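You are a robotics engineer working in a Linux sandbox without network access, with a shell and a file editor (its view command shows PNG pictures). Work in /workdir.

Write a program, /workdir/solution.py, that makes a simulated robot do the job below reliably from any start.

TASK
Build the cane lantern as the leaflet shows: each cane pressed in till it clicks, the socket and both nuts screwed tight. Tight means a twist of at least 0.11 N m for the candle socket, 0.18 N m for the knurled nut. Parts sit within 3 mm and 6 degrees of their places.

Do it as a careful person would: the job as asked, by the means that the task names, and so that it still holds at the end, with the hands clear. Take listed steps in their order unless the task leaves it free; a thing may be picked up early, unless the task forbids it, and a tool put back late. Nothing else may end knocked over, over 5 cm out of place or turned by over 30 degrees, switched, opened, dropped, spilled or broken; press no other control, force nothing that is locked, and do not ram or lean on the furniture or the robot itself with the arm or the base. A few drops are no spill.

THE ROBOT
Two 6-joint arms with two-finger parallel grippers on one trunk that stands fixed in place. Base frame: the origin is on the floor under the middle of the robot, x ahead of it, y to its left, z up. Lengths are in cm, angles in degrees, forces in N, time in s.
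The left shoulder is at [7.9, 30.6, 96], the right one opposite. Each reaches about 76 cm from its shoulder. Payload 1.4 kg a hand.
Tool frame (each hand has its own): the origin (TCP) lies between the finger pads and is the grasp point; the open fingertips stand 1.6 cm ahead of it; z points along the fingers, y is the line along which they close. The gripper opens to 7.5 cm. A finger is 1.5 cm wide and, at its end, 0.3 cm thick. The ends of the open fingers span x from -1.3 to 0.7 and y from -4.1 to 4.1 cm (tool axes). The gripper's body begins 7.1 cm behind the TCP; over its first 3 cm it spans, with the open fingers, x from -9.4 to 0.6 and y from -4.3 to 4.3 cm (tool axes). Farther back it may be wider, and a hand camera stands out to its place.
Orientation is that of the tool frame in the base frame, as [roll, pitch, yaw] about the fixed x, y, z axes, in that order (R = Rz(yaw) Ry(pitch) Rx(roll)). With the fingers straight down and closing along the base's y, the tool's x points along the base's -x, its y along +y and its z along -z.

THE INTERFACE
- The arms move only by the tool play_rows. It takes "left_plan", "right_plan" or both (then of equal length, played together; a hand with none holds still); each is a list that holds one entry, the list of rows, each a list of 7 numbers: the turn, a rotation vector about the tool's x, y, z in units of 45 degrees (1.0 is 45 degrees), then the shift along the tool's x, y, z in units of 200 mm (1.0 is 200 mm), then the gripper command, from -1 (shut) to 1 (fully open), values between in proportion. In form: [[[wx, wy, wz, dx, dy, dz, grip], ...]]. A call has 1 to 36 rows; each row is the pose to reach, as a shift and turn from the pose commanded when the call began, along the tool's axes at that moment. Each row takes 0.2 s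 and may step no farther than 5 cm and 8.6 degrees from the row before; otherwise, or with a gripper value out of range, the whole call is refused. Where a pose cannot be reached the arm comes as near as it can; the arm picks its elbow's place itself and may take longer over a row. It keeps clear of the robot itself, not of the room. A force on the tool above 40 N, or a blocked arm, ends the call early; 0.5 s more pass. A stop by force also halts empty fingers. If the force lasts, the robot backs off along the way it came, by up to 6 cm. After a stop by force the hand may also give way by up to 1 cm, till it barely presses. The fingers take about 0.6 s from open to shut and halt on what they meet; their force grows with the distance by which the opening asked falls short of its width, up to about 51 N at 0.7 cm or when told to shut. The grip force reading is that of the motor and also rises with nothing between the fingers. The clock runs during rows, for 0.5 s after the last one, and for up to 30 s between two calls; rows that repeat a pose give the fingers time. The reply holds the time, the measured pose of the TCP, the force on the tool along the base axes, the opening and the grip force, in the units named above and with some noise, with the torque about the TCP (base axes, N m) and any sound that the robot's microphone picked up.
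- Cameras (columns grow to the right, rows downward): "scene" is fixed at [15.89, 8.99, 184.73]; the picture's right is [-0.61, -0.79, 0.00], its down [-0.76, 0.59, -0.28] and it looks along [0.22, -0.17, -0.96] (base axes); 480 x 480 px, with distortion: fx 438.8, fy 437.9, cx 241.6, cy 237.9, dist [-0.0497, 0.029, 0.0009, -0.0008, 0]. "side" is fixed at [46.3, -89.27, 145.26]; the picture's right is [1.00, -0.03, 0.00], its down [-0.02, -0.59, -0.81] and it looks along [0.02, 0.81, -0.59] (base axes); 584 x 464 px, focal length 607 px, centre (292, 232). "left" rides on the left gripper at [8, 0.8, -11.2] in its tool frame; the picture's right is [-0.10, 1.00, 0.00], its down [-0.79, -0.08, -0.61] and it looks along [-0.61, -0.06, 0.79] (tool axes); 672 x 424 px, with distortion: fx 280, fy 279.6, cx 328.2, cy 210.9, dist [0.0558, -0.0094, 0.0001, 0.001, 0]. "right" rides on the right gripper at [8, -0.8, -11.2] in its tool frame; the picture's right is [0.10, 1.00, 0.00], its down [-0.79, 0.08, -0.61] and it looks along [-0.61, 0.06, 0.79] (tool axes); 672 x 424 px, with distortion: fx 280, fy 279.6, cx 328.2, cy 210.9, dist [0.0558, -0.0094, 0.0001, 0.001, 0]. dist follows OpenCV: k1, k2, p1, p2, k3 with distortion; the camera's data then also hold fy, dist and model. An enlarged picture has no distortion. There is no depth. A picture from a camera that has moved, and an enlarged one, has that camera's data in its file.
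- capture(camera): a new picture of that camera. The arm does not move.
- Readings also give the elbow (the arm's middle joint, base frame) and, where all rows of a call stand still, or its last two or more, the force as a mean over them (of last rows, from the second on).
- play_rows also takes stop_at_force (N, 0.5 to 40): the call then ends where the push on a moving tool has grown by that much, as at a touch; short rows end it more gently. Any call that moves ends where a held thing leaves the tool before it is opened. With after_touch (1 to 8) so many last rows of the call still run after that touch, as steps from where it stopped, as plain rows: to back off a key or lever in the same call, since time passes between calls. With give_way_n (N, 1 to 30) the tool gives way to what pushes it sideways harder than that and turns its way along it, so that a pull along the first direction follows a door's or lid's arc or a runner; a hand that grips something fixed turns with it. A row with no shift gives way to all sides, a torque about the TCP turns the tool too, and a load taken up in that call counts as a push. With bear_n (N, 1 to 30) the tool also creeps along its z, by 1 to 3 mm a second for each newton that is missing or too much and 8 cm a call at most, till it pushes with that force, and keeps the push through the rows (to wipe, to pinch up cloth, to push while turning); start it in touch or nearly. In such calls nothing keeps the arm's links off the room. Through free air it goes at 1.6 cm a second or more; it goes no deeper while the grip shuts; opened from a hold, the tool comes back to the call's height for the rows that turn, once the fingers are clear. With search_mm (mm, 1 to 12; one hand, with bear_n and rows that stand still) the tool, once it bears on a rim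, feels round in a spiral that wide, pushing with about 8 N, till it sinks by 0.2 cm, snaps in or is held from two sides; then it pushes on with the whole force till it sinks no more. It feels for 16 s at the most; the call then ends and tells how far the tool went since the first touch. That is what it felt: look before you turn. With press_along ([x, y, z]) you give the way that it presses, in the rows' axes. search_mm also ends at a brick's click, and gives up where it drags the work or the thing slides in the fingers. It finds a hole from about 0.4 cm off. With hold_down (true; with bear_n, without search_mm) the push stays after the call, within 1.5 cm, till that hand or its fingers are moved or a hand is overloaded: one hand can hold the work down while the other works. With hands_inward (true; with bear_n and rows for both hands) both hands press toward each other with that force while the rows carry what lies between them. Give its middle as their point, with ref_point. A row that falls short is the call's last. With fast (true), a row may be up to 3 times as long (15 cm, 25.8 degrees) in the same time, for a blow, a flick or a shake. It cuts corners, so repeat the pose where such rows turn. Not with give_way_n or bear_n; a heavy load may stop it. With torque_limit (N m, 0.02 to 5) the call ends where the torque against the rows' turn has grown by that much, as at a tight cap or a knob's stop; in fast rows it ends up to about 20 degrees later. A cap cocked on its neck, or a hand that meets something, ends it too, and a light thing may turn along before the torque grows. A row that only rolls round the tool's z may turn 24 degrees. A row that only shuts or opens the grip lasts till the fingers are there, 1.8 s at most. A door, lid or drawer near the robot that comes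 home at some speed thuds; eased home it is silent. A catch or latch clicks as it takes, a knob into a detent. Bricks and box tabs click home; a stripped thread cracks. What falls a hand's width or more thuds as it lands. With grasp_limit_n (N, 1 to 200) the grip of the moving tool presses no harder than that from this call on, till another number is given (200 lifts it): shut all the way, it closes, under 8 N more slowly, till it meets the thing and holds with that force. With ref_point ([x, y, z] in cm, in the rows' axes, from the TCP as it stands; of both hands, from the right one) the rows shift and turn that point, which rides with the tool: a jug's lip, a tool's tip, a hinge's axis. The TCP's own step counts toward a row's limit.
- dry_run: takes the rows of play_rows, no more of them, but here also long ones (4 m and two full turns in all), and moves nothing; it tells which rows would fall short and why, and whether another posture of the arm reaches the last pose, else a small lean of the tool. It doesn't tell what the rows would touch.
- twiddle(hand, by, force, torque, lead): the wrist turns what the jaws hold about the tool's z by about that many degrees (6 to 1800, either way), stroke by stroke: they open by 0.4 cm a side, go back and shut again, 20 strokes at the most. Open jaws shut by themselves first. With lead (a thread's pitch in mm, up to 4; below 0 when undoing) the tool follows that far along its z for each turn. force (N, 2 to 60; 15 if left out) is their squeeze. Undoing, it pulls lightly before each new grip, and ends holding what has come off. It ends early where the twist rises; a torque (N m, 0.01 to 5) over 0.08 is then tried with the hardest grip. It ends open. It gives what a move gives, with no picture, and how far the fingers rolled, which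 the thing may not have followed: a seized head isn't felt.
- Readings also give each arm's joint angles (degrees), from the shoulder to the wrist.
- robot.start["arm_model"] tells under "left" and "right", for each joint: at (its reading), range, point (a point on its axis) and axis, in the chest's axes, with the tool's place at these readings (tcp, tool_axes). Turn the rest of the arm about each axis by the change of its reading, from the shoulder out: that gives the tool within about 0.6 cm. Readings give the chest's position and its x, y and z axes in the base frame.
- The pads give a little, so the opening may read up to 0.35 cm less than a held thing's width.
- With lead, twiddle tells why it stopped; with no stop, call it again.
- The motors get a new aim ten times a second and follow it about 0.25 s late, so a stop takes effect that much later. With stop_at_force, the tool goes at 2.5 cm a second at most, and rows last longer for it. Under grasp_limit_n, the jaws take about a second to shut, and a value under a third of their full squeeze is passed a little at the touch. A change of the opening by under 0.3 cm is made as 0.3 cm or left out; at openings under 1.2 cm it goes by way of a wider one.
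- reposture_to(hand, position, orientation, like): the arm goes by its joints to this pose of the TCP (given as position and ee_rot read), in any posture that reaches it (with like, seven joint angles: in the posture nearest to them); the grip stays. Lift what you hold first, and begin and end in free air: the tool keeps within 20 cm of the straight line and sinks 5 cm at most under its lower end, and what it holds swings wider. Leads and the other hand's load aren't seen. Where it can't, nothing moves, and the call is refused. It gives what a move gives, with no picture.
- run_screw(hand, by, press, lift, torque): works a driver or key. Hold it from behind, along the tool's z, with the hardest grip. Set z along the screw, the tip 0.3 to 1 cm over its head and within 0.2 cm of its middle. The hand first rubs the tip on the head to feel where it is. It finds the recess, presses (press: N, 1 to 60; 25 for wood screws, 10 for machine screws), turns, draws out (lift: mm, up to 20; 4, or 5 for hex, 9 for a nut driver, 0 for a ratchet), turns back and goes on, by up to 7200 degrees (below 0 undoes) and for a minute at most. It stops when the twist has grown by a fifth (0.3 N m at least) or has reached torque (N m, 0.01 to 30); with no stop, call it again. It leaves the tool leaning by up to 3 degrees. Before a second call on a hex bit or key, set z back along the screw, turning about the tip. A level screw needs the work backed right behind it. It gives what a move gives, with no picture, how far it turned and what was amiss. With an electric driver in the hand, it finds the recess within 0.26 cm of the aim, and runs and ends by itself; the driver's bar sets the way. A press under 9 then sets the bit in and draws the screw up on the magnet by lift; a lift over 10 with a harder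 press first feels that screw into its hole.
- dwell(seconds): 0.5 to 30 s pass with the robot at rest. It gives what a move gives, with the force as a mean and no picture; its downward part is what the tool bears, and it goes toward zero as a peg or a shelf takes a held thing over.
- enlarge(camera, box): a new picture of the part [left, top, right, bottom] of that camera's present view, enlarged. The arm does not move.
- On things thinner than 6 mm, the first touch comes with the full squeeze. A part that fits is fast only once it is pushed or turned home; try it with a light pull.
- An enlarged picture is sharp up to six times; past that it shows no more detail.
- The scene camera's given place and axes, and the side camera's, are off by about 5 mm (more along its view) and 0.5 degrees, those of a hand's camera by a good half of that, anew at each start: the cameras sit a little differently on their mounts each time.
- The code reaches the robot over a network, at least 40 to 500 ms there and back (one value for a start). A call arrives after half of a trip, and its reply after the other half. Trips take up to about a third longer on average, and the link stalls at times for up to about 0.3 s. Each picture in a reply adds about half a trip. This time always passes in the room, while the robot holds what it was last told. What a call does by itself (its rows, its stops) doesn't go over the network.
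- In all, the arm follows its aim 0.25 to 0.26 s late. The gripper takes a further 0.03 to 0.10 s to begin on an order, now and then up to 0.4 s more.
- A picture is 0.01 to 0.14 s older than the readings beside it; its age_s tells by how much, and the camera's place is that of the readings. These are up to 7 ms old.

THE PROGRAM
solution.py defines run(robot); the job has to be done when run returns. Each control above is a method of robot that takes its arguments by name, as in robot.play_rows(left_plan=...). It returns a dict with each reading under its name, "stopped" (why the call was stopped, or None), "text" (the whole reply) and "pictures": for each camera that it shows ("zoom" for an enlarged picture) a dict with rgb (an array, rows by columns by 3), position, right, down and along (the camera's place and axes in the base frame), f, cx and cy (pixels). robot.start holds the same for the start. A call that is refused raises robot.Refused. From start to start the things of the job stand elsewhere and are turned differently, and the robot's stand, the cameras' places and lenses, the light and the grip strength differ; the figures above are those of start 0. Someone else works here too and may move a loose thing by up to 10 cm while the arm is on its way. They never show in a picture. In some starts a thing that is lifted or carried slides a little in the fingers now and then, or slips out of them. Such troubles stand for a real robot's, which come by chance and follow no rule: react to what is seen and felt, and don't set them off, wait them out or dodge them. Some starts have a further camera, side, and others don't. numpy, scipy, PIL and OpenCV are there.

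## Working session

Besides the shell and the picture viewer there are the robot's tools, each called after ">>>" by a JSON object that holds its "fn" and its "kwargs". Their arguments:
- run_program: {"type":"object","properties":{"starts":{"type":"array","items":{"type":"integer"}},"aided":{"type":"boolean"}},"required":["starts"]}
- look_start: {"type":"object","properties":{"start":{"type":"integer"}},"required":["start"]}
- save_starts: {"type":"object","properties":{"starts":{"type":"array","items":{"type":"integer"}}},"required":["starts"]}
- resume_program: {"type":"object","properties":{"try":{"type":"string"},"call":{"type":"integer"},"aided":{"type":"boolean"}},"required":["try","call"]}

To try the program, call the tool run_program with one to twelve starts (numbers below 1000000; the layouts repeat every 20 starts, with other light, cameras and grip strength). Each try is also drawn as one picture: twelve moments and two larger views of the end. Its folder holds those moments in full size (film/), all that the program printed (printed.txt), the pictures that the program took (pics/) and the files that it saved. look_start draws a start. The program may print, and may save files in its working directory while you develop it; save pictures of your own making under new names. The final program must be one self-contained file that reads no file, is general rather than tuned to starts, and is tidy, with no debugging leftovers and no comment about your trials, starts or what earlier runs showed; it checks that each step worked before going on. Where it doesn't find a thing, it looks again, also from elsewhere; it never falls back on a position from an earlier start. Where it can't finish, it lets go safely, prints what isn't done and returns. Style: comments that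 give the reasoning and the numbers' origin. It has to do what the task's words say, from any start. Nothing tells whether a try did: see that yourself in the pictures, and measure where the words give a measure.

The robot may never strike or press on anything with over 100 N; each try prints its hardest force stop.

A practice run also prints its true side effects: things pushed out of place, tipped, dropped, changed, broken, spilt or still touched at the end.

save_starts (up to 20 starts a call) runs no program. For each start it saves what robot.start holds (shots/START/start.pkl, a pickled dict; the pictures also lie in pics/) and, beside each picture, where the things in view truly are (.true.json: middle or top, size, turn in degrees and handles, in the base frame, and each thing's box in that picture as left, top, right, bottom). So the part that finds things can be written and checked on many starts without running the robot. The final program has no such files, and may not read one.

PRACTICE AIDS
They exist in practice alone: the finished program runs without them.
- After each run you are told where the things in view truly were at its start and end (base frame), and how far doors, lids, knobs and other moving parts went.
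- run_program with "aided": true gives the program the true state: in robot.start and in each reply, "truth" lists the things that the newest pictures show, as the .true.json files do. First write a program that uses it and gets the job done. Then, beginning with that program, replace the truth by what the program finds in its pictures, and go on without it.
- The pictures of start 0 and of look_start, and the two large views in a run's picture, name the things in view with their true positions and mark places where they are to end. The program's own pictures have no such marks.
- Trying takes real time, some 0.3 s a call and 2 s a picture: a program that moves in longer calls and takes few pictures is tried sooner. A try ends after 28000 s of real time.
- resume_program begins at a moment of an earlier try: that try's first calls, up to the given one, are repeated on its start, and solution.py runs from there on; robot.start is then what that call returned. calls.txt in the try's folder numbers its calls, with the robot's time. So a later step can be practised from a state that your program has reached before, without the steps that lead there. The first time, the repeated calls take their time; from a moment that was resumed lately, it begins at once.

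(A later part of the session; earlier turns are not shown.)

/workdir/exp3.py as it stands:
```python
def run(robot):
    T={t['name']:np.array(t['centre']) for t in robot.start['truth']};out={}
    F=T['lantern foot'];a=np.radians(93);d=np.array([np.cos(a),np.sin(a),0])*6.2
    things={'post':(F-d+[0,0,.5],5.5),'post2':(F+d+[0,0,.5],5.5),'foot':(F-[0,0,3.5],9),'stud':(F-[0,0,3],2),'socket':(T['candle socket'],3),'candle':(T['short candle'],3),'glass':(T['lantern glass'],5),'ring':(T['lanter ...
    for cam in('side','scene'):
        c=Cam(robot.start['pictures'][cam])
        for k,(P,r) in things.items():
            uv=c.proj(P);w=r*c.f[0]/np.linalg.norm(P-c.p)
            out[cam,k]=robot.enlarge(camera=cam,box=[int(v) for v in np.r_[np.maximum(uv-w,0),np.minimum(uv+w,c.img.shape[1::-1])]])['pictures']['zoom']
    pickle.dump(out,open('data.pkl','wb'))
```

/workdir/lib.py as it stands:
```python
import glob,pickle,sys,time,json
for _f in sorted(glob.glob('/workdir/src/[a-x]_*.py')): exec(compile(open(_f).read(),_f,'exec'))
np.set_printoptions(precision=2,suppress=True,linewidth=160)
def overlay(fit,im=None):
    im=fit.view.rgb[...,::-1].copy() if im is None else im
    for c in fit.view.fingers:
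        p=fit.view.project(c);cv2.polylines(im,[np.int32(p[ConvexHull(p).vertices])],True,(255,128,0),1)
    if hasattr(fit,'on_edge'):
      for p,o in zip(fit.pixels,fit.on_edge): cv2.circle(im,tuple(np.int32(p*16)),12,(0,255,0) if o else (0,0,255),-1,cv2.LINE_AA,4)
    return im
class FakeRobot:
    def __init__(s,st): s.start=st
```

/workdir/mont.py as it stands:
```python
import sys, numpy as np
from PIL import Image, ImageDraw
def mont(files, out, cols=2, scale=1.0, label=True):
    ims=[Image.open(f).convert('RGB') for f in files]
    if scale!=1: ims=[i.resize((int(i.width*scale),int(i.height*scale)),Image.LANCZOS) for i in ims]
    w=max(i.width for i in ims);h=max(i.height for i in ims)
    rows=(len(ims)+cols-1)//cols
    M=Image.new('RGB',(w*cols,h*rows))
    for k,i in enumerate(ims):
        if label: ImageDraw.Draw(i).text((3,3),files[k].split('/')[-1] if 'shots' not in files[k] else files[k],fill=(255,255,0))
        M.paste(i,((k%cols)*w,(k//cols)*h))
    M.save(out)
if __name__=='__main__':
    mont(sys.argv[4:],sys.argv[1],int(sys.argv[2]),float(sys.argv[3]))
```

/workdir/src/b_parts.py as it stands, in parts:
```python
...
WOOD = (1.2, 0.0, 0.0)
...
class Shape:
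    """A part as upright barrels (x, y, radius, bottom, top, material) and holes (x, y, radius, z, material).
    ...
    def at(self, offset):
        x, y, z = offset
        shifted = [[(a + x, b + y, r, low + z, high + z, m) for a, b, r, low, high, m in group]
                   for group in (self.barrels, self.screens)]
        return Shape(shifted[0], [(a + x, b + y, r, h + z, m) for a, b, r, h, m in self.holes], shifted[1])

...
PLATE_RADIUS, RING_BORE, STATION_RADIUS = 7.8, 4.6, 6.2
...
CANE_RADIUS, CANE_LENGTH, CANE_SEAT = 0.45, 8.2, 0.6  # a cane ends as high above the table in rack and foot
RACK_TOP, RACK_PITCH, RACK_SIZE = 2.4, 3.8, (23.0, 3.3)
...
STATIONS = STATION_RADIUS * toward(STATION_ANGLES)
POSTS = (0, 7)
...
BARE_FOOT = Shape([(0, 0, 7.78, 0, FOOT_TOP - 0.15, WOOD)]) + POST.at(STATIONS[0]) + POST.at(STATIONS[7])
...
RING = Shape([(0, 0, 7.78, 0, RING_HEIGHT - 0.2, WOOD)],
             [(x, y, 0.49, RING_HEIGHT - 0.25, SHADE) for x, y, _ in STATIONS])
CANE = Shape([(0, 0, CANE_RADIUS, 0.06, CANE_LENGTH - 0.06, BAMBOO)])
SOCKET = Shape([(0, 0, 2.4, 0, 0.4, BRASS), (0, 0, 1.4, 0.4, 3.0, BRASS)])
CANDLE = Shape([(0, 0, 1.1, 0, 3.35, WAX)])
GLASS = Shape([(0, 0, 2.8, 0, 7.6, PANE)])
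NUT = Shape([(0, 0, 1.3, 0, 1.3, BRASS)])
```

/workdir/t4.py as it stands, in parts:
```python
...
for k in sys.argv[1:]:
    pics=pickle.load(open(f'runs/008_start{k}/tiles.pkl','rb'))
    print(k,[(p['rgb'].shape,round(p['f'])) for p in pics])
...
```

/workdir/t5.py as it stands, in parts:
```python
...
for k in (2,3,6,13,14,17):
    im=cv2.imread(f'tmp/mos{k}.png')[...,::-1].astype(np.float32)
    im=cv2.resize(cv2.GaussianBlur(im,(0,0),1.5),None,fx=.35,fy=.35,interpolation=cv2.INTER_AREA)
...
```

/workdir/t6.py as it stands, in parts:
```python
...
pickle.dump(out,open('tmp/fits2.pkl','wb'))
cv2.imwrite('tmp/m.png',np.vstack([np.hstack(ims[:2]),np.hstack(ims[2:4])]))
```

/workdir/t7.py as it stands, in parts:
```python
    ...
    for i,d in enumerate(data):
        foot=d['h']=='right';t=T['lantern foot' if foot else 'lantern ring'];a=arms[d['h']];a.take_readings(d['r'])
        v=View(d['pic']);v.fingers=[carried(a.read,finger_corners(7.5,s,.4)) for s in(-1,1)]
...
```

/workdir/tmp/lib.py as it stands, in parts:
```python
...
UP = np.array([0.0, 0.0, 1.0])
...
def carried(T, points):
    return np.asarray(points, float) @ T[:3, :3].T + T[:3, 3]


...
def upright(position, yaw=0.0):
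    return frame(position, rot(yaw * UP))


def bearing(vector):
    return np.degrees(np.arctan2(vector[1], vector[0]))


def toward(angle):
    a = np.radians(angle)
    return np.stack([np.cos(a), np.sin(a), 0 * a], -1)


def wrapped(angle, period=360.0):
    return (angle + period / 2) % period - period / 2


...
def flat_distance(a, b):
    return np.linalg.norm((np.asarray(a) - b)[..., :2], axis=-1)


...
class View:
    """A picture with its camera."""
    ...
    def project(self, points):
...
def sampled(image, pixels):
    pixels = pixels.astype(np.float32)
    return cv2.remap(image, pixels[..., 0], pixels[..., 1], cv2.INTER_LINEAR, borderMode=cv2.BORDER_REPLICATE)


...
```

```bash
cd /workdir && cat > src/f_survey.py <<'E'

# ---------------------------------------------------------------- finding the parts with the scene camera

class TopView:
    """The table as seen from straight above, pieced together from enlarged pictures of the scene camera."""

    CELL = 0.25
    LEVEL = 1.2  # drawn for this height above the table, about the middle of the flat parts

    def __init__(self, views, table):
        self.eye, self.table = views[0].pose[:3, 3], table
        x, y = np.meshgrid(np.arange(15, 95, self.CELL), np.arange(-70, 70, self.CELL), indexing='ij')
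        self.grid = np.stack([x, y, 0 * x + table + self.LEVEL], -1)
        tones, depth = np.zeros(self.grid.shape, np.float32), np.zeros(x.shape)
        for view in views:
            pixels = view.project(self.grid)
            inside = np.minimum(pixels, view.size - 1 - pixels).min(-1).clip(0, 10) * view.f[0]
            better = inside > depth
            tones[better] = sampled(cv2.GaussianBlur(view.tones, (0, 0), 1.0), pixels)[better]
            depth[better] = inside[better]

        middle = (depth > 0) & (np.abs(x - 55) < 18) & (np.abs(y) < 45)  # most of this is bare table
        self.warm, self.green, self.light = np.moveaxis(tones - np.median(tones[middle], 0), -1, 0)
        plain = (depth > 0) & (np.abs(self.warm) < 0.07) & (np.abs(self.green) < 0.04) & (np.abs(self.light) < 0.45)
        _, labels, stats, _ = cv2.connectedComponentsWithStats(self.opened(plain, 1.5), connectivity=4)
        self.top = self.filled(labels == 1 + np.argmax(stats[1:, cv2.CC_STAT_AREA]))
        self.timber = (self.warm > 0.35) & self.top
        self.brass = self.timber & (self.green > 0.13)
        self.unclaimed = self.top.copy()

    def opened(self, mask, size):
        return cv2.morphologyEx(mask.astype(np.uint8), cv2.MORPH_OPEN, np.ones([int(size / self.CELL) | 1] * 2))

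    @staticmethod
    def filled(mask):
        hull = cv2.convexHull(cv2.findNonZero(mask.astype(np.uint8)))
        return cv2.fillConvexPoly(np.zeros(mask.shape, np.uint8), hull, 1) > 0

    def distance_to(self, mask):
        return cv2.distanceTransform((~mask).astype(np.uint8), cv2.DIST_L2, 5) * self.CELL

    def along_ray(self, points, height):
        """Where the camera's rays through these points pass a height above the table."""
        ray = np.asarray(points, float) - self.eye
        return self.eye + ray * (self.table + height - self.eye[2]) / ray[..., 2:]

    def cells(self, points):
        """The (column, row) at which points are drawn."""
        return (self.along_ray(points, self.LEVEL) - self.grid[0, 0])[..., 1::-1] / self.CELL

    def mean_over(self, image, region):
        """At each cell, the mean of the image over a region of offsets (x, y) from it."""
        span = np.arange(-15, 15.01, self.CELL)
        kernel = region(*np.meshgrid(span, span, indexing='ij')).astype(np.float32)
        return cv2.filter2D(image.astype(np.float32), -1, kernel / kernel.sum(), borderType=cv2.BORDER_CONSTANT)

    def band(self, image, inner, outer):
        return self.mean_over(image, lambda x, y: (np.hypot(x, y) >= inner) & (np.hypot(x, y) < outer))

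    def best(self, score, least, shape, height=LEVEL):
        """The place on the table with the highest score, which is then claimed; None if it is under least."""
        score = np.where(self.unclaimed, cv2.GaussianBlur(score, (0, 0), 1), -np.inf)
        cell = np.unravel_index(np.argmax(score), score.shape)
        if score[cell] < least:
            return None
        pose = upright(np.r_[self.along_ray(self.grid[cell], height)[:2], self.table])
        self.claim(shape, pose)
        return pose

    def claim(self, shape, pose):
        drawn = np.zeros(self.top.shape, np.uint8)
        for barrel in shape.barrels:
            corners = self.cells(carried(pose, Shape([barrel]).hull(0.5)))
            cv2.fillConvexPoly(drawn, cv2.convexHull(np.int32(np.round(corners))), 1)
        self.unclaimed &= drawn == 0

    def rack(self, side):
        length, width = np.array(RACK_SIZE) / 2
        inside = self.mean_over(self.timber, lambda x, y: (np.abs(x) < length) & (np.abs(y) < width))
        around = self.mean_over(self.timber, lambda x, y: (np.abs(x) < length + 2) & (np.abs(y) < width + 1.5))
        return self.best(np.where(self.grid[..., 1] * side > 0, 1.5 * inside - around, 0), 0.55, FULL_RACK)

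    def foot(self):
        inside = np.minimum(self.band(self.timber, 2, RING_BORE), self.band(self.timber, RING_BORE, PLATE_RADIUS))
        pose = self.best(inside - self.band(self.timber, PLATE_RADIUS, PLATE_RADIUS + 1.5), 0.5, Shape(), 0.8)
        if pose is None:
            return None
        posts = (STATIONS[list(POSTS), None] + np.linspace(2.5, 9, 14)[:, None] * UP)
        brass = cv2.GaussianBlur(self.brass.astype(np.float32), (0, 0), 2)
        turned = [pose @ upright(0, yaw) for yaw in range(0, 180, 2)]
        pose = max(turned, key=lambda T: sampled(brass, self.cells(carried(T, posts))).sum())
        self.claim(BARE_FOOT, pose)
        return pose

    def ring(self):
        timber = self.timber & self.unclaimed
        score = (self.band(timber, RING_BORE, PLATE_RADIUS) - self.band(timber, 0, RING_BORE)
                 - 0.5 * self.band(timber, PLATE_RADIUS, PLATE_RADIUS + 1.5))
        return self.best(score, 0.6, RING, 0.7)

    def leave_out_leaflets(self):
        """The leaflet's drawings pass for parts.  They are the large wooden patches left, and all behind them."""
        timber = cv2.morphologyEx((self.timber & self.unclaimed).astype(np.uint8), cv2.MORPH_CLOSE, np.ones((5, 5)))
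        _, labels, stats, _ = cv2.connectedComponentsWithStats(self.opened(timber, 1.0))
        wooden = np.bincount(labels.ravel(), ~self.brass.ravel()) * self.CELL ** 2
        drawings = (wooden > 15)[labels] & (labels > 0)
        self.unclaimed &= self.distance_to(np.logical_or.accumulate(drawings, 0)) > 2.5

    def brass_disc(self, shape, height):
        """A socket or a nut.  The other kit's washer lies between them in size and has a hole."""
        brass, radius = self.brass & self.unclaimed, shape.radius
        inside = np.minimum(self.band(brass, 0, 0.45 * radius), self.band(brass, 0.45 * radius, radius))
        return self.best(inside - self.band(brass, radius + 0.1, radius + 1.0), 0.55, shape, height)

    def blob(self, image, shape, least):
        """A spot that stands out from the table on every side of it."""
        inside, far = self.band(image, 0, 0.8 * shape.radius), shape.radius + 0.25 * shape.height + 0.3
        sides = [self.mean_over(image, lambda x, y, d=d: np.hypot(x - d[0], y - d[1]) < 0.8)
                 for d in (far + 0.8) * toward(np.arange(0, 360, 45))]
        return self.best(inside - np.sort(sides, 0)[-2], least, shape, shape.height / 2)

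    def coloured(self):
        return self.distance_to((np.abs(self.warm) > 0.4) | (np.abs(self.green) > 0.1) | ~self.top) < 0.6

    def candle(self):
        return self.blob(np.where(self.coloured(), 0, self.warm + 0.15 * self.light.clip(0)), CANDLE, 0.025)

    def glass(self):
        return self.blob(np.where(self.coloured() | ~self.unclaimed, 0, self.green.clip(-0.01, 0.04)), GLASS, 0.008)

E
cat >> src/b_parts.py <<'E'
RACK_PLACES = np.array([[(k - 2.5) * RACK_PITCH, 0, CANE_SEAT] for k in range(6)])
RACK = Shape([(x, 0, 1.9, 0, RACK_TOP, WOOD) for x in np.linspace(-10.2, 10.2, 13)])  # the block, as a row of barrels
FULL_RACK = sum((CANE.at(place) for place in RACK_PLACES), RACK)
E
cat > t9.py <<'E'
from lib import *
ims=[]
for k in (2,3,4,6,7,10,13,14,16,17,18,19):
    t0=time.time();pics=pickle.load(open(f'runs/008_start{k}/tiles.pkl','rb'))
    T=TopView([View(p) for p in pics],74);sc=[]
    ob=T.best
    def best(score,least,*a):
        s=np.where(T.unclaimed,cv2.GaussianBlur(score,(0,0),1),-9);r=ob(score,least,*a);s2=np.where(T.unclaimed,s,-9)
        if r is not None:s2[flat_distance(T.grid,r[:3,3])<9]=-9
        sc.append('%.3g/%.2g'%(s.max(),s2.max()));return r
    T.best=best
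    R=dict(rl=T.rack(1),rr=T.rack(-1),foot=T.foot(),ring=T.ring());T.leave_out_leaflets()
    R.update(socket=T.brass_disc(SOCKET,1.),n1=T.brass_disc(NUT,.8),n2=T.brass_disc(NUT,.8),candle=T.candle(),glass=T.glass())
    tr={}
    for f in glob.glob(f'shots/{k}/pics/*.true.json'):
        j=json.load(open(f));j=j if isinstance(j,list) else [v for v in j.values() if isinstance(v,list)][0]
        for t in j: tr[t['name']]=t
    e=lambda a,b:None if R[a] is None or b not in tr else np.round(R[a][:2,3]-tr[b]['centre'][:2],1).tolist()
    print(k,' '.join(sc),'\n   ',e('foot','lantern foot'),round(wrapped(bearing(R['foot'][:,0])-tr['lantern foot']['yaw'],180)),e('ring','lantern ring'),e('socket','candle socket'),e('candle','short candle'),e('glass','lantern glass'),round(time.time()-t0,1))
    im=cv2.resize(cv2.imread(f'tmp/mos{k}.png'),None,fx=.4,fy=.4,interpolation=cv2.INTER_AREA)
    m=cv2.resize(T.unclaimed[:300,20:-20][::-1,::-1].astype(np.uint8),im.shape[1::-1]);im[m==0]//=2
    for n,p in R.items():
        if p is not None: cv2.putText(im,n[0],(int((65-p[1,3])*3.2)-4,int((90-p[0,3])*3.2)+4),0,.45,(0,0,255),1)
    ims.append(im)
cv2.imwrite('tmp/m.png',np.vstack([np.hstack(ims[i:i+3]) for i in range(0,12,3)]))
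E
python3 t9.py
```

```text
2 0.856/0.47 0.944/0.45 0.87/0.29 0.791/0.18 0.787/0.57 0.672/0.4 0.4/0.4 0.328/0.066 0.0186/0.0048 
    [-0.9, -0.7] -1 [-0.9, -0.7] [-1.0, -0.9] [-0.5, -0.9] [1.9, -1.1] 0.6
3 0.946/0.4 0.883/0.45 0.89/0.23 0.772/0.23 0.789/0.33 0.673/0.6 0.603/0.5 0.301/0.089 0.0204/0.0062 
    [-1.0, -0.5] 1 [-1.4, -0.4] [-0.9, -0.2] [-1.4, -0.8] [-0.9, -2.6] 0.6
4 0.943/0.46 0.902/0.39 0.886/0.26 0.79/0.23 0.768/0.2 0.651/0.62 0.621/3e-17 0.298/0.17 0.0196/0.0039 
    [0.8, -0.4] 0 [0.6, -0.3] [0.6, -0.1] [0.5, -0.4] [1.3, -3.0] 0.6
6 0.851/0.39 0.931/0.54 0.815/0.36 0.791/0.21 0.785/0.54 0.624/0.57 0.571/0.38 0.121/0.086 0.0187/0.0055 
    [0.0, 0.1] -1 [0.1, 0.1] [-0.4, -0.0] [0.6, -0.1] [1.5, -1.5] 0.6
7 0.89/0.38 0.943/0.46 0.87/0.29 0.8/0.18 0.779/0.2 0.652/0.29 0.293/0.29 0.31/0.1 0.0166/0.0042 
    [0.8, -0.3] 0 [0.3, -0.4] [0.3, -0.5] [0.9, -0.7] [1.0, -2.9] 0.6
10 0.939/0.43 0.845/0.5 0.842/0.29 0.795/0.22 0.776/0.54 0.672/0.64 0.635/0.29 0.31/0.084 0.0214/0.0053 
    [0.4, -0.3] 0 [0.2, 0.0] [-0.0, 0.1] [0.9, -0.6] [2.7, 0.0] 0.6
13 0.936/0.55 0.906/0.41 0.856/0.33 0.787/0.2 0.777/0.22 0.713/0.7 0.704/2.9e-17 0.318/0.15 0.0275/0.0042 
    [0.0, 0.2] 0 [-0.1, 0.2] [-0.3, 0.6] [0.7, -0.1] [2.1, -1.3] 0.6
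14 0.885/0.38 0.943/0.45 0.889/0.32 0.791/0.15 0.757/0.54 0.659/0.65 0.65/0.33 0.303/0.063 0.0194/0.0054 
    [0.7, 0.1] 1 [0.4, -0.1] [0.6, 0.4] [1.0, 0.1] [2.8, 0.7] 0.6
16 0.87/0.41 0.925/0.46 0.862/0.33 0.787/0.16 0.776/0.57 0.71/0.69 0.691/0.37 0.308/0.16 0.0223/0.0053 
    [-0.4, -0.4] 0 [-0.1, -0.2] [-0.4, -0.2] [0.1, -0.4] [2.0, -0.2] 0.6
17 0.91/0.46 0.929/0.44 0.888/0.29 0.793/0.2 0.779/0.55 0.661/0.65 0.65/0.34 0.327/0.12 0.0139/0.0062 
    [0.7, 0.6] -1 [0.6, 0.7] [0.4, 0.6] [1.1, 0.8] [2.3, -0.6] 0.6
18 0.902/0.46 0.921/0.42 0.889/0.31 0.789/0.16 0.779/0.27 0.765/0.69 0.694/0.65 0.311/0.1 0.023/0.0043 
    [0.1, -1.0] -1 [0.1, -0.9] [-0.5, -0.8] [-0.0, -1.5] [2.4, -1.1] 0.6
19 0.933/0.49 0.942/0.4 0.848/0.27 0.784/0.18 0.784/0.22 0.71/0.69 0.692/4.6e-17 0.319/0.1 0.0106/0.0038 
    [-1.2, -0.3] 0 [-1.3, -0.4] [-1.5, -0.1] [-1.0, -0.6] [-0.1, 0.9] 0.6
```

View /workdir/tmp/m.png

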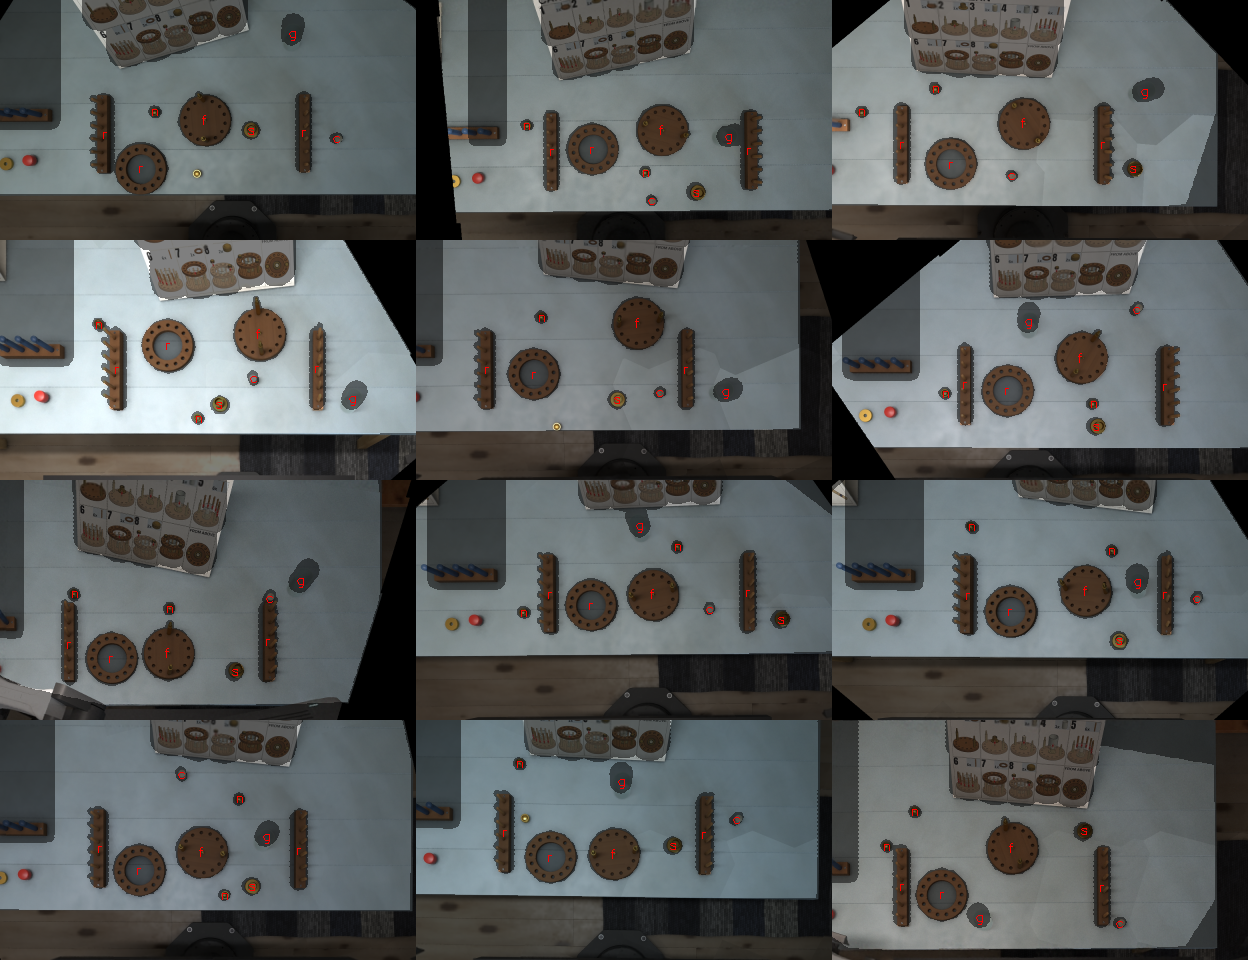

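```bash
cd /workdir && cat > t10.py <<'E'
from lib import *
ims=[]
for k,x,y in ((2,36.5,3.5),(7,31.5,21),(18,59,-35),(18,59,31),(6,46,-14),(13,53,-19.5),(6,39,-4),(2,39,63)):
    pics=pickle.load(open(f'runs/008_start{k}/tiles.pkl','rb'));T=TopView([View(p) for p in pics],74)
    im=cv2.imread(f'tmp/mos{k}.png');c=int((65-y)*8),int((90-x)*8);a=cv2.resize(cv2.getRectSubPix(im,(64,64),c),(128,128))
    u=T.cells(np.array([x,y,74.5]));f=lambda I,s:cv2.cvtColor(np.uint8(np.clip(64+cv2.resize(cv2.getRectSubPix(I,(32,32),tuple(u))[::-1,::-1],(128,128))*s,0,255)),8)
    ims.append(np.vstack([a,f(T.warm,128),f(T.green,500)]))
    i=int(u[1]),int(u[0]);print(k,T.warm[i[0]-4:i[0]+5,i[1]],T.green[i[0]-4:i[0]+5,i[1]])
cv2.imwrite('tmp/m.png',np.hstack(ims))
E
python3 t10.py
```

```text
2 [0.87 0.76 0.93 1.06 1.01 0.57 0.38 0.12 0.03] [ 0.19  0.18  0.2   0.22  0.22  0.13  0.09  0.01 -0.01]
7 [0.31 0.49 0.88 0.96 0.8  0.79 0.98 1.06 0.71] [0.05 0.1  0.19 0.21 0.19 0.18 0.21 0.22 0.16]
18 [0.12 0.17 0.22 0.25 0.26 0.27 0.29 0.3  0.28] [0.02 0.02 0.01 0.01 0.01 0.01 0.01 0.01 0.01]
18 [0.28 0.78 0.93 0.94 0.45 0.33 0.67 1.01 1.09] [0.06 0.17 0.2  0.22 0.1  0.08 0.16 0.22 0.23]
6 [0.11 0.13 0.15 0.13 0.09 0.08 0.08 0.09 0.11] [ 0.02  0.03  0.02  0.   -0.02 -0.02 -0.02 -0.02 -0.01]
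13 [0.48 0.19 0.19 0.23 0.25 0.25 0.26 0.28 0.29] [-0.01 -0.    0.    0.01  0.01  0.    0.01  0.01  0.01]
6 [0.99 0.92 0.76 0.71 0.7  0.7  0.7  0.71 0.79] [0.19 0.23 0.25 0.27 0.27 0.28 0.28 0.28 0.27]
2 [1.05 1.05 1.   0.83 0.67 0.7  0.89 1.02 1.04] [0.21 0.21 0.19 0.14 0.1  0.11 0.16 0.2  0.21]
```

View /workdir/tmp/m.png

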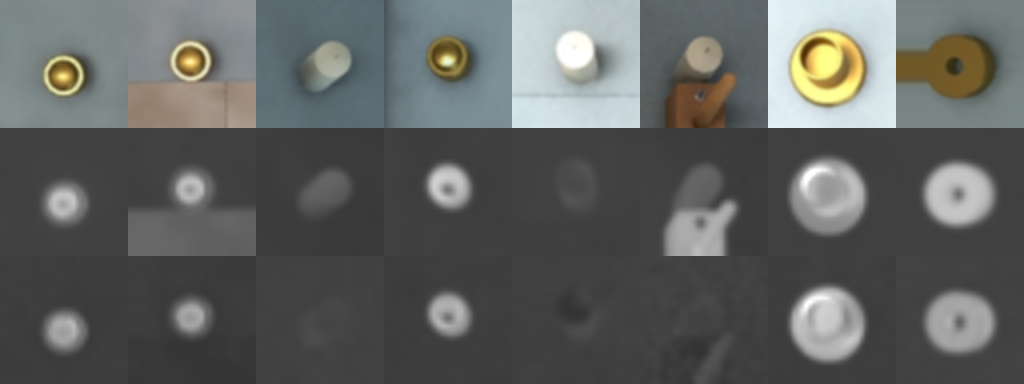

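```bash
cd /workdir && python3 - <<'E'
s=open('src/f_survey.py').read()
s=s.replace("""        self.timber = (self.warm > 0.35) & self.top
        self.brass = self.timber & (self.green > 0.13)
""","""        self.in_sight = depth > 0
        self.timber = (self.warm > 0.35) & self.top
        self.brass = self.timber & (self.green > 0.075)
""")
s=s.replace('''lies between them in size and has a hole."""
        brass, radius = self.brass & self.unclaimed, shape.radius
        inside = np.minimum(self.band(brass, 0, 0.45 * radius), self.band(brass, 0.45 * radius, radius))
        return self.best(inside - self.band(brass, radius + 0.1, radius + 1.0), 0.55, shape, height)
''','''lies between them in size, so the rim must be where it belongs."""
        brass, radius = self.brass & self.unclaimed, shape.radius
        clear = self.band(self.in_sight & ~brass, radius + 0.2, radius + 0.7)
        return self.best(self.band(brass, 0, radius - 0.1) + clear - 1, 0.55, shape, height)
''')
s=s.replace('''        inside, far = self.band(image, 0, 0.8 * shape.radius), shape.radius + 0.25 * shape.height + 0.3
        sides = [self.mean_over(image, lambda x, y, d=d: np.hypot(x - d[0], y - d[1]) < 0.8)
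                 for d in (far + 0.8) * toward(np.arange(0, 360, 45))]
        return self.best(inside - np.sort(sides, 0)[-2], least, shape, shape.height / 2)
''','''        far = shape.radius + 0.25 * shape.height + 0.3  # a tall thing is drawn leaning away from the camera
        sides = [self.mean_over(image, lambda x, y, d=d: np.hypot(x - d[0], y - d[1]) < 0.8)
                 for d in (far + 0.8) * toward(np.arange(0, 360, 45))]
        return self.best(self.band(image, 0, far - 0.3) - np.max(sides, 0), least, shape, shape.height / 2)
''').replace("CANDLE, 0.025)","CANDLE, 0.03)").replace("GLASS, 0.008)","GLASS, 0.005)")
open('src/f_survey.py','w').write(s)
s=open('t9.py').read()
s=s.replace("sc.append('%.3g/%.2g'%(s.max(),s2.max()))","sc.append('%.2g/%.2g'%(s.max(),s2.max())+(str(np.int32(T.grid.reshape(-1,3)[s2.argmax()][:2])) if len(sc)>5 else ''))").replace("' '.join(sc)","' '.join(sc[4:])")
open('t9.py','w').write(s)
E
python3 t9.py
```

```text
2 0.91/0.79 0.84/0.84 0.84/0.41[38 61] 0.13/0.0091[ 81 -21] 0.0089/0.0012[ 76 -13] 
    [-0.9, -0.7] -1 [-0.9, -0.7] [-1.0, -0.9] [-0.5, -0.7] [-0.3, -1.8] 0.5
3 0.9/0.34 0.84/0.84 0.84/0.37[33 51] 0.11/0.027[87 56] 0.01/0.0025[74 52] 
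    [-1.0, -0.5] 1 [-1.4, -0.4] [-0.9, -0.2] [-1.4, -0.8] [-0.2, -0.2] 0.5
4 0.9/0.35 0.84/0.84 0.84/0[ 25 -40] 0.11/0.021[54 63] 0.011/0.001[ 62 -14] 
    [0.8, -0.4] 0 [0.6, -0.3] [0.6, -0.1] [0.5, -0.7] [1.5, -0.8] 0.5
6 0.89/0.78 0.8/0.78 0.78/0.43[39 57] 0.07/0.0066[ 31 -12] 0.01/0.0015[ 92 -33] 
    [0.0, 0.1] -1 [0.1, 0.1] [-0.4, -0.3] [0.1, 0.2] [0.8, 0.4] 0.5
7 0.89/0.34 0.84/0.69 0.69/0[30 30] 0.13/0.0061[ 42 -29] 0.0068/0.0016[ 68 -16] 
    [0.8, -0.3] 0 [0.3, -0.4] [0.3, -0.5] [0.9, -0.4] [0.3, 0.1] 0.5
10 0.9/0.75 0.84/0.8 0.8/0.39[34 53] 0.16/0.0047[29 32] 0.01/0.0036[52 64] 
    [0.4, -0.3] 0 [0.2, 0.0] [-0.0, 0.1] [0.4, -0.3] [0.5, -1.2] 0.5
13 0.89/0.38 0.82/0.81 0.81/0[19  8] 0.12/0.032[25 46] 0.015/0.0015[ 84 -39] 
    [0.0, 0.2] 0 [-0.1, 0.2] [-0.3, 0.6] [0.5, 0.1] [0.6, 0.7] 0.5
14 0.9/0.77 0.84/0.82 0.82/0.43[44 52] 0.12/0.0051[89 24] 0.011/0.0021[ 53 -21] 
    [0.7, 0.1] 1 [0.4, -0.1] [0.6, 0.4] [1.0, 0.6] [0.6, 1.2] 0.5
16 0.9/0.79 0.84/0.79 0.79/0.42[44 51] 0.13/0.053[83 64] 0.011/0.0026[76 65] 
    [-0.4, -0.4] 0 [-0.1, -0.2] [-0.4, -0.2] [-0.2, -0.2] [-0.2, -1.5] 0.5
17 0.91/0.76 0.85/0.84 0.84/0.4[40 65] 0.15/0.015[ 53 -20] 0.0061/0.0013[ 69 -25] 
    [0.7, 0.6] 1 [0.6, 0.7] [0.4, 0.6] [0.9, 0.6] [0.4, -0.6] 0.5
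18 0.91/0.52 0.84/0.82 0.82/0.49[45 67] 0.14/0.0065[ 46 -21] 0.013/0.001[ 71 -20] 
    [0.1, -1.0] -1 [0.1, -0.9] [-0.5, -0.8] [-0.0, -1.2] [0.2, -0.1] 0.5
19 0.89/0.38 0.83/0.83 0.83/0[18 16] 0.13/0.029[22 62] 0.0046/0.0046[27 19] 
    [-1.2, -0.3] 0 [-1.3, -0.4] [-1.5, -0.1] [-1.0, -0.3] None 0.5
```

```bash
cd /workdir && python3 - <<'E'
s=open('src/f_survey.py').read()
i=s.index("    def blob(self")
s=s[:i]+'''    def drab(self):
        """The cells that hold no strong colour."""
        return self.distance_to((np.abs(self.warm) > 0.4) | (np.abs(self.green) > 0.07) | ~self.top) > 0.6

    def candle(self):
        """A pale spot that, unlike the leaflet's paper, stands out from the table on every side."""
        pale = self.drab() * (self.warm + 0.15 * self.light.clip(0))
        sides = [self.mean_over(pale, lambda x, y, d=d: np.hypot(x - d[0], y - d[1]) < 0.8)
                 for d in 3 * toward(np.arange(0, 360, 45))]
        return self.best(self.band(pale, 0, 1.9) - np.max(sides, 0), 0.03, CANDLE, CANDLE.height / 2)

    def glass(self):
        """Only its wall shows, faintly green: rings at several heights, each drawn where the camera sees it."""
        usable = self.drab() & self.unclaimed
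        tint = usable * self.green.clip(-0.01, 0.03)
        wall, share = (self.band(image, GLASS.radius - 0.5, GLASS.radius) for image in (tint, usable))
        places = [self.cells(self.grid + (z - self.LEVEL) * UP) for z in np.linspace(0.5, 7.1, 7)]
        wall, share = (np.mean([sampled(image, place) for place in places], 0) for image in (wall, share))
        return self.best(wall / np.maximum(share, 0.6) - self.band(tint, 6, 9), 0.006, GLASS)

'''
open('src/f_survey.py','w').write(s)
E
python3 t9.py | awk 'NR%2==1{printf "%s %s %s %s %s ",$1,$(NF-3),$(NF-2),$(NF-1),$NF} NR%2==0{print $(NF-2),$(NF-1),$NF}'
```

```text
2 81 -21] 0.019/0.0065[86 43] [-0.3, -0.8] 0.5
3 0.11/0.027[87 56] 0.021/0.0089[91 51] [-1.0, -0.5] 0.5
4 0.11/0.02[52 68] 0.021/0.0054[87 45] [0.9, -0.8] 0.5
6 -11] 0.022/0.0058[ 92 -34] [0.0, -0.3] 0.5
7 -29] 0.021/0.009[ 92 -49] [0.8, -0.7] 0.5
10 -33] 0.023/0.0068[ 75 -61] [0.6, -0.1] 0.5
13 46] 0.025/0.0063[ 87 -38] [0.1, 0.3] 0.5
14 0.12/0.0051[38 31] 0.022/0.0057[73 66] [0.7, 0.5] 0.5
16 0.13/0.055[83 64] 0.023/0.0077[75 65] [-0.2, -0.3] 0.5
17 -20] 0.02/0.011[ 93 -34] [0.6, 0.5] 0.5
18 -21] 0.023/0.0078[ 92 -55] [0.2, -1.2] 0.5
19 62] 0.019/0.0047[ 76 -35] [-1.4, -0.1] 0.5
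```

```bash
cd /workdir && python3 mont.py tmp/m.png 2 1.0 runs/003_start0/pics/050_side.png runs/003_start0/pics/052_zoom.png
```

```text
(no output)
```

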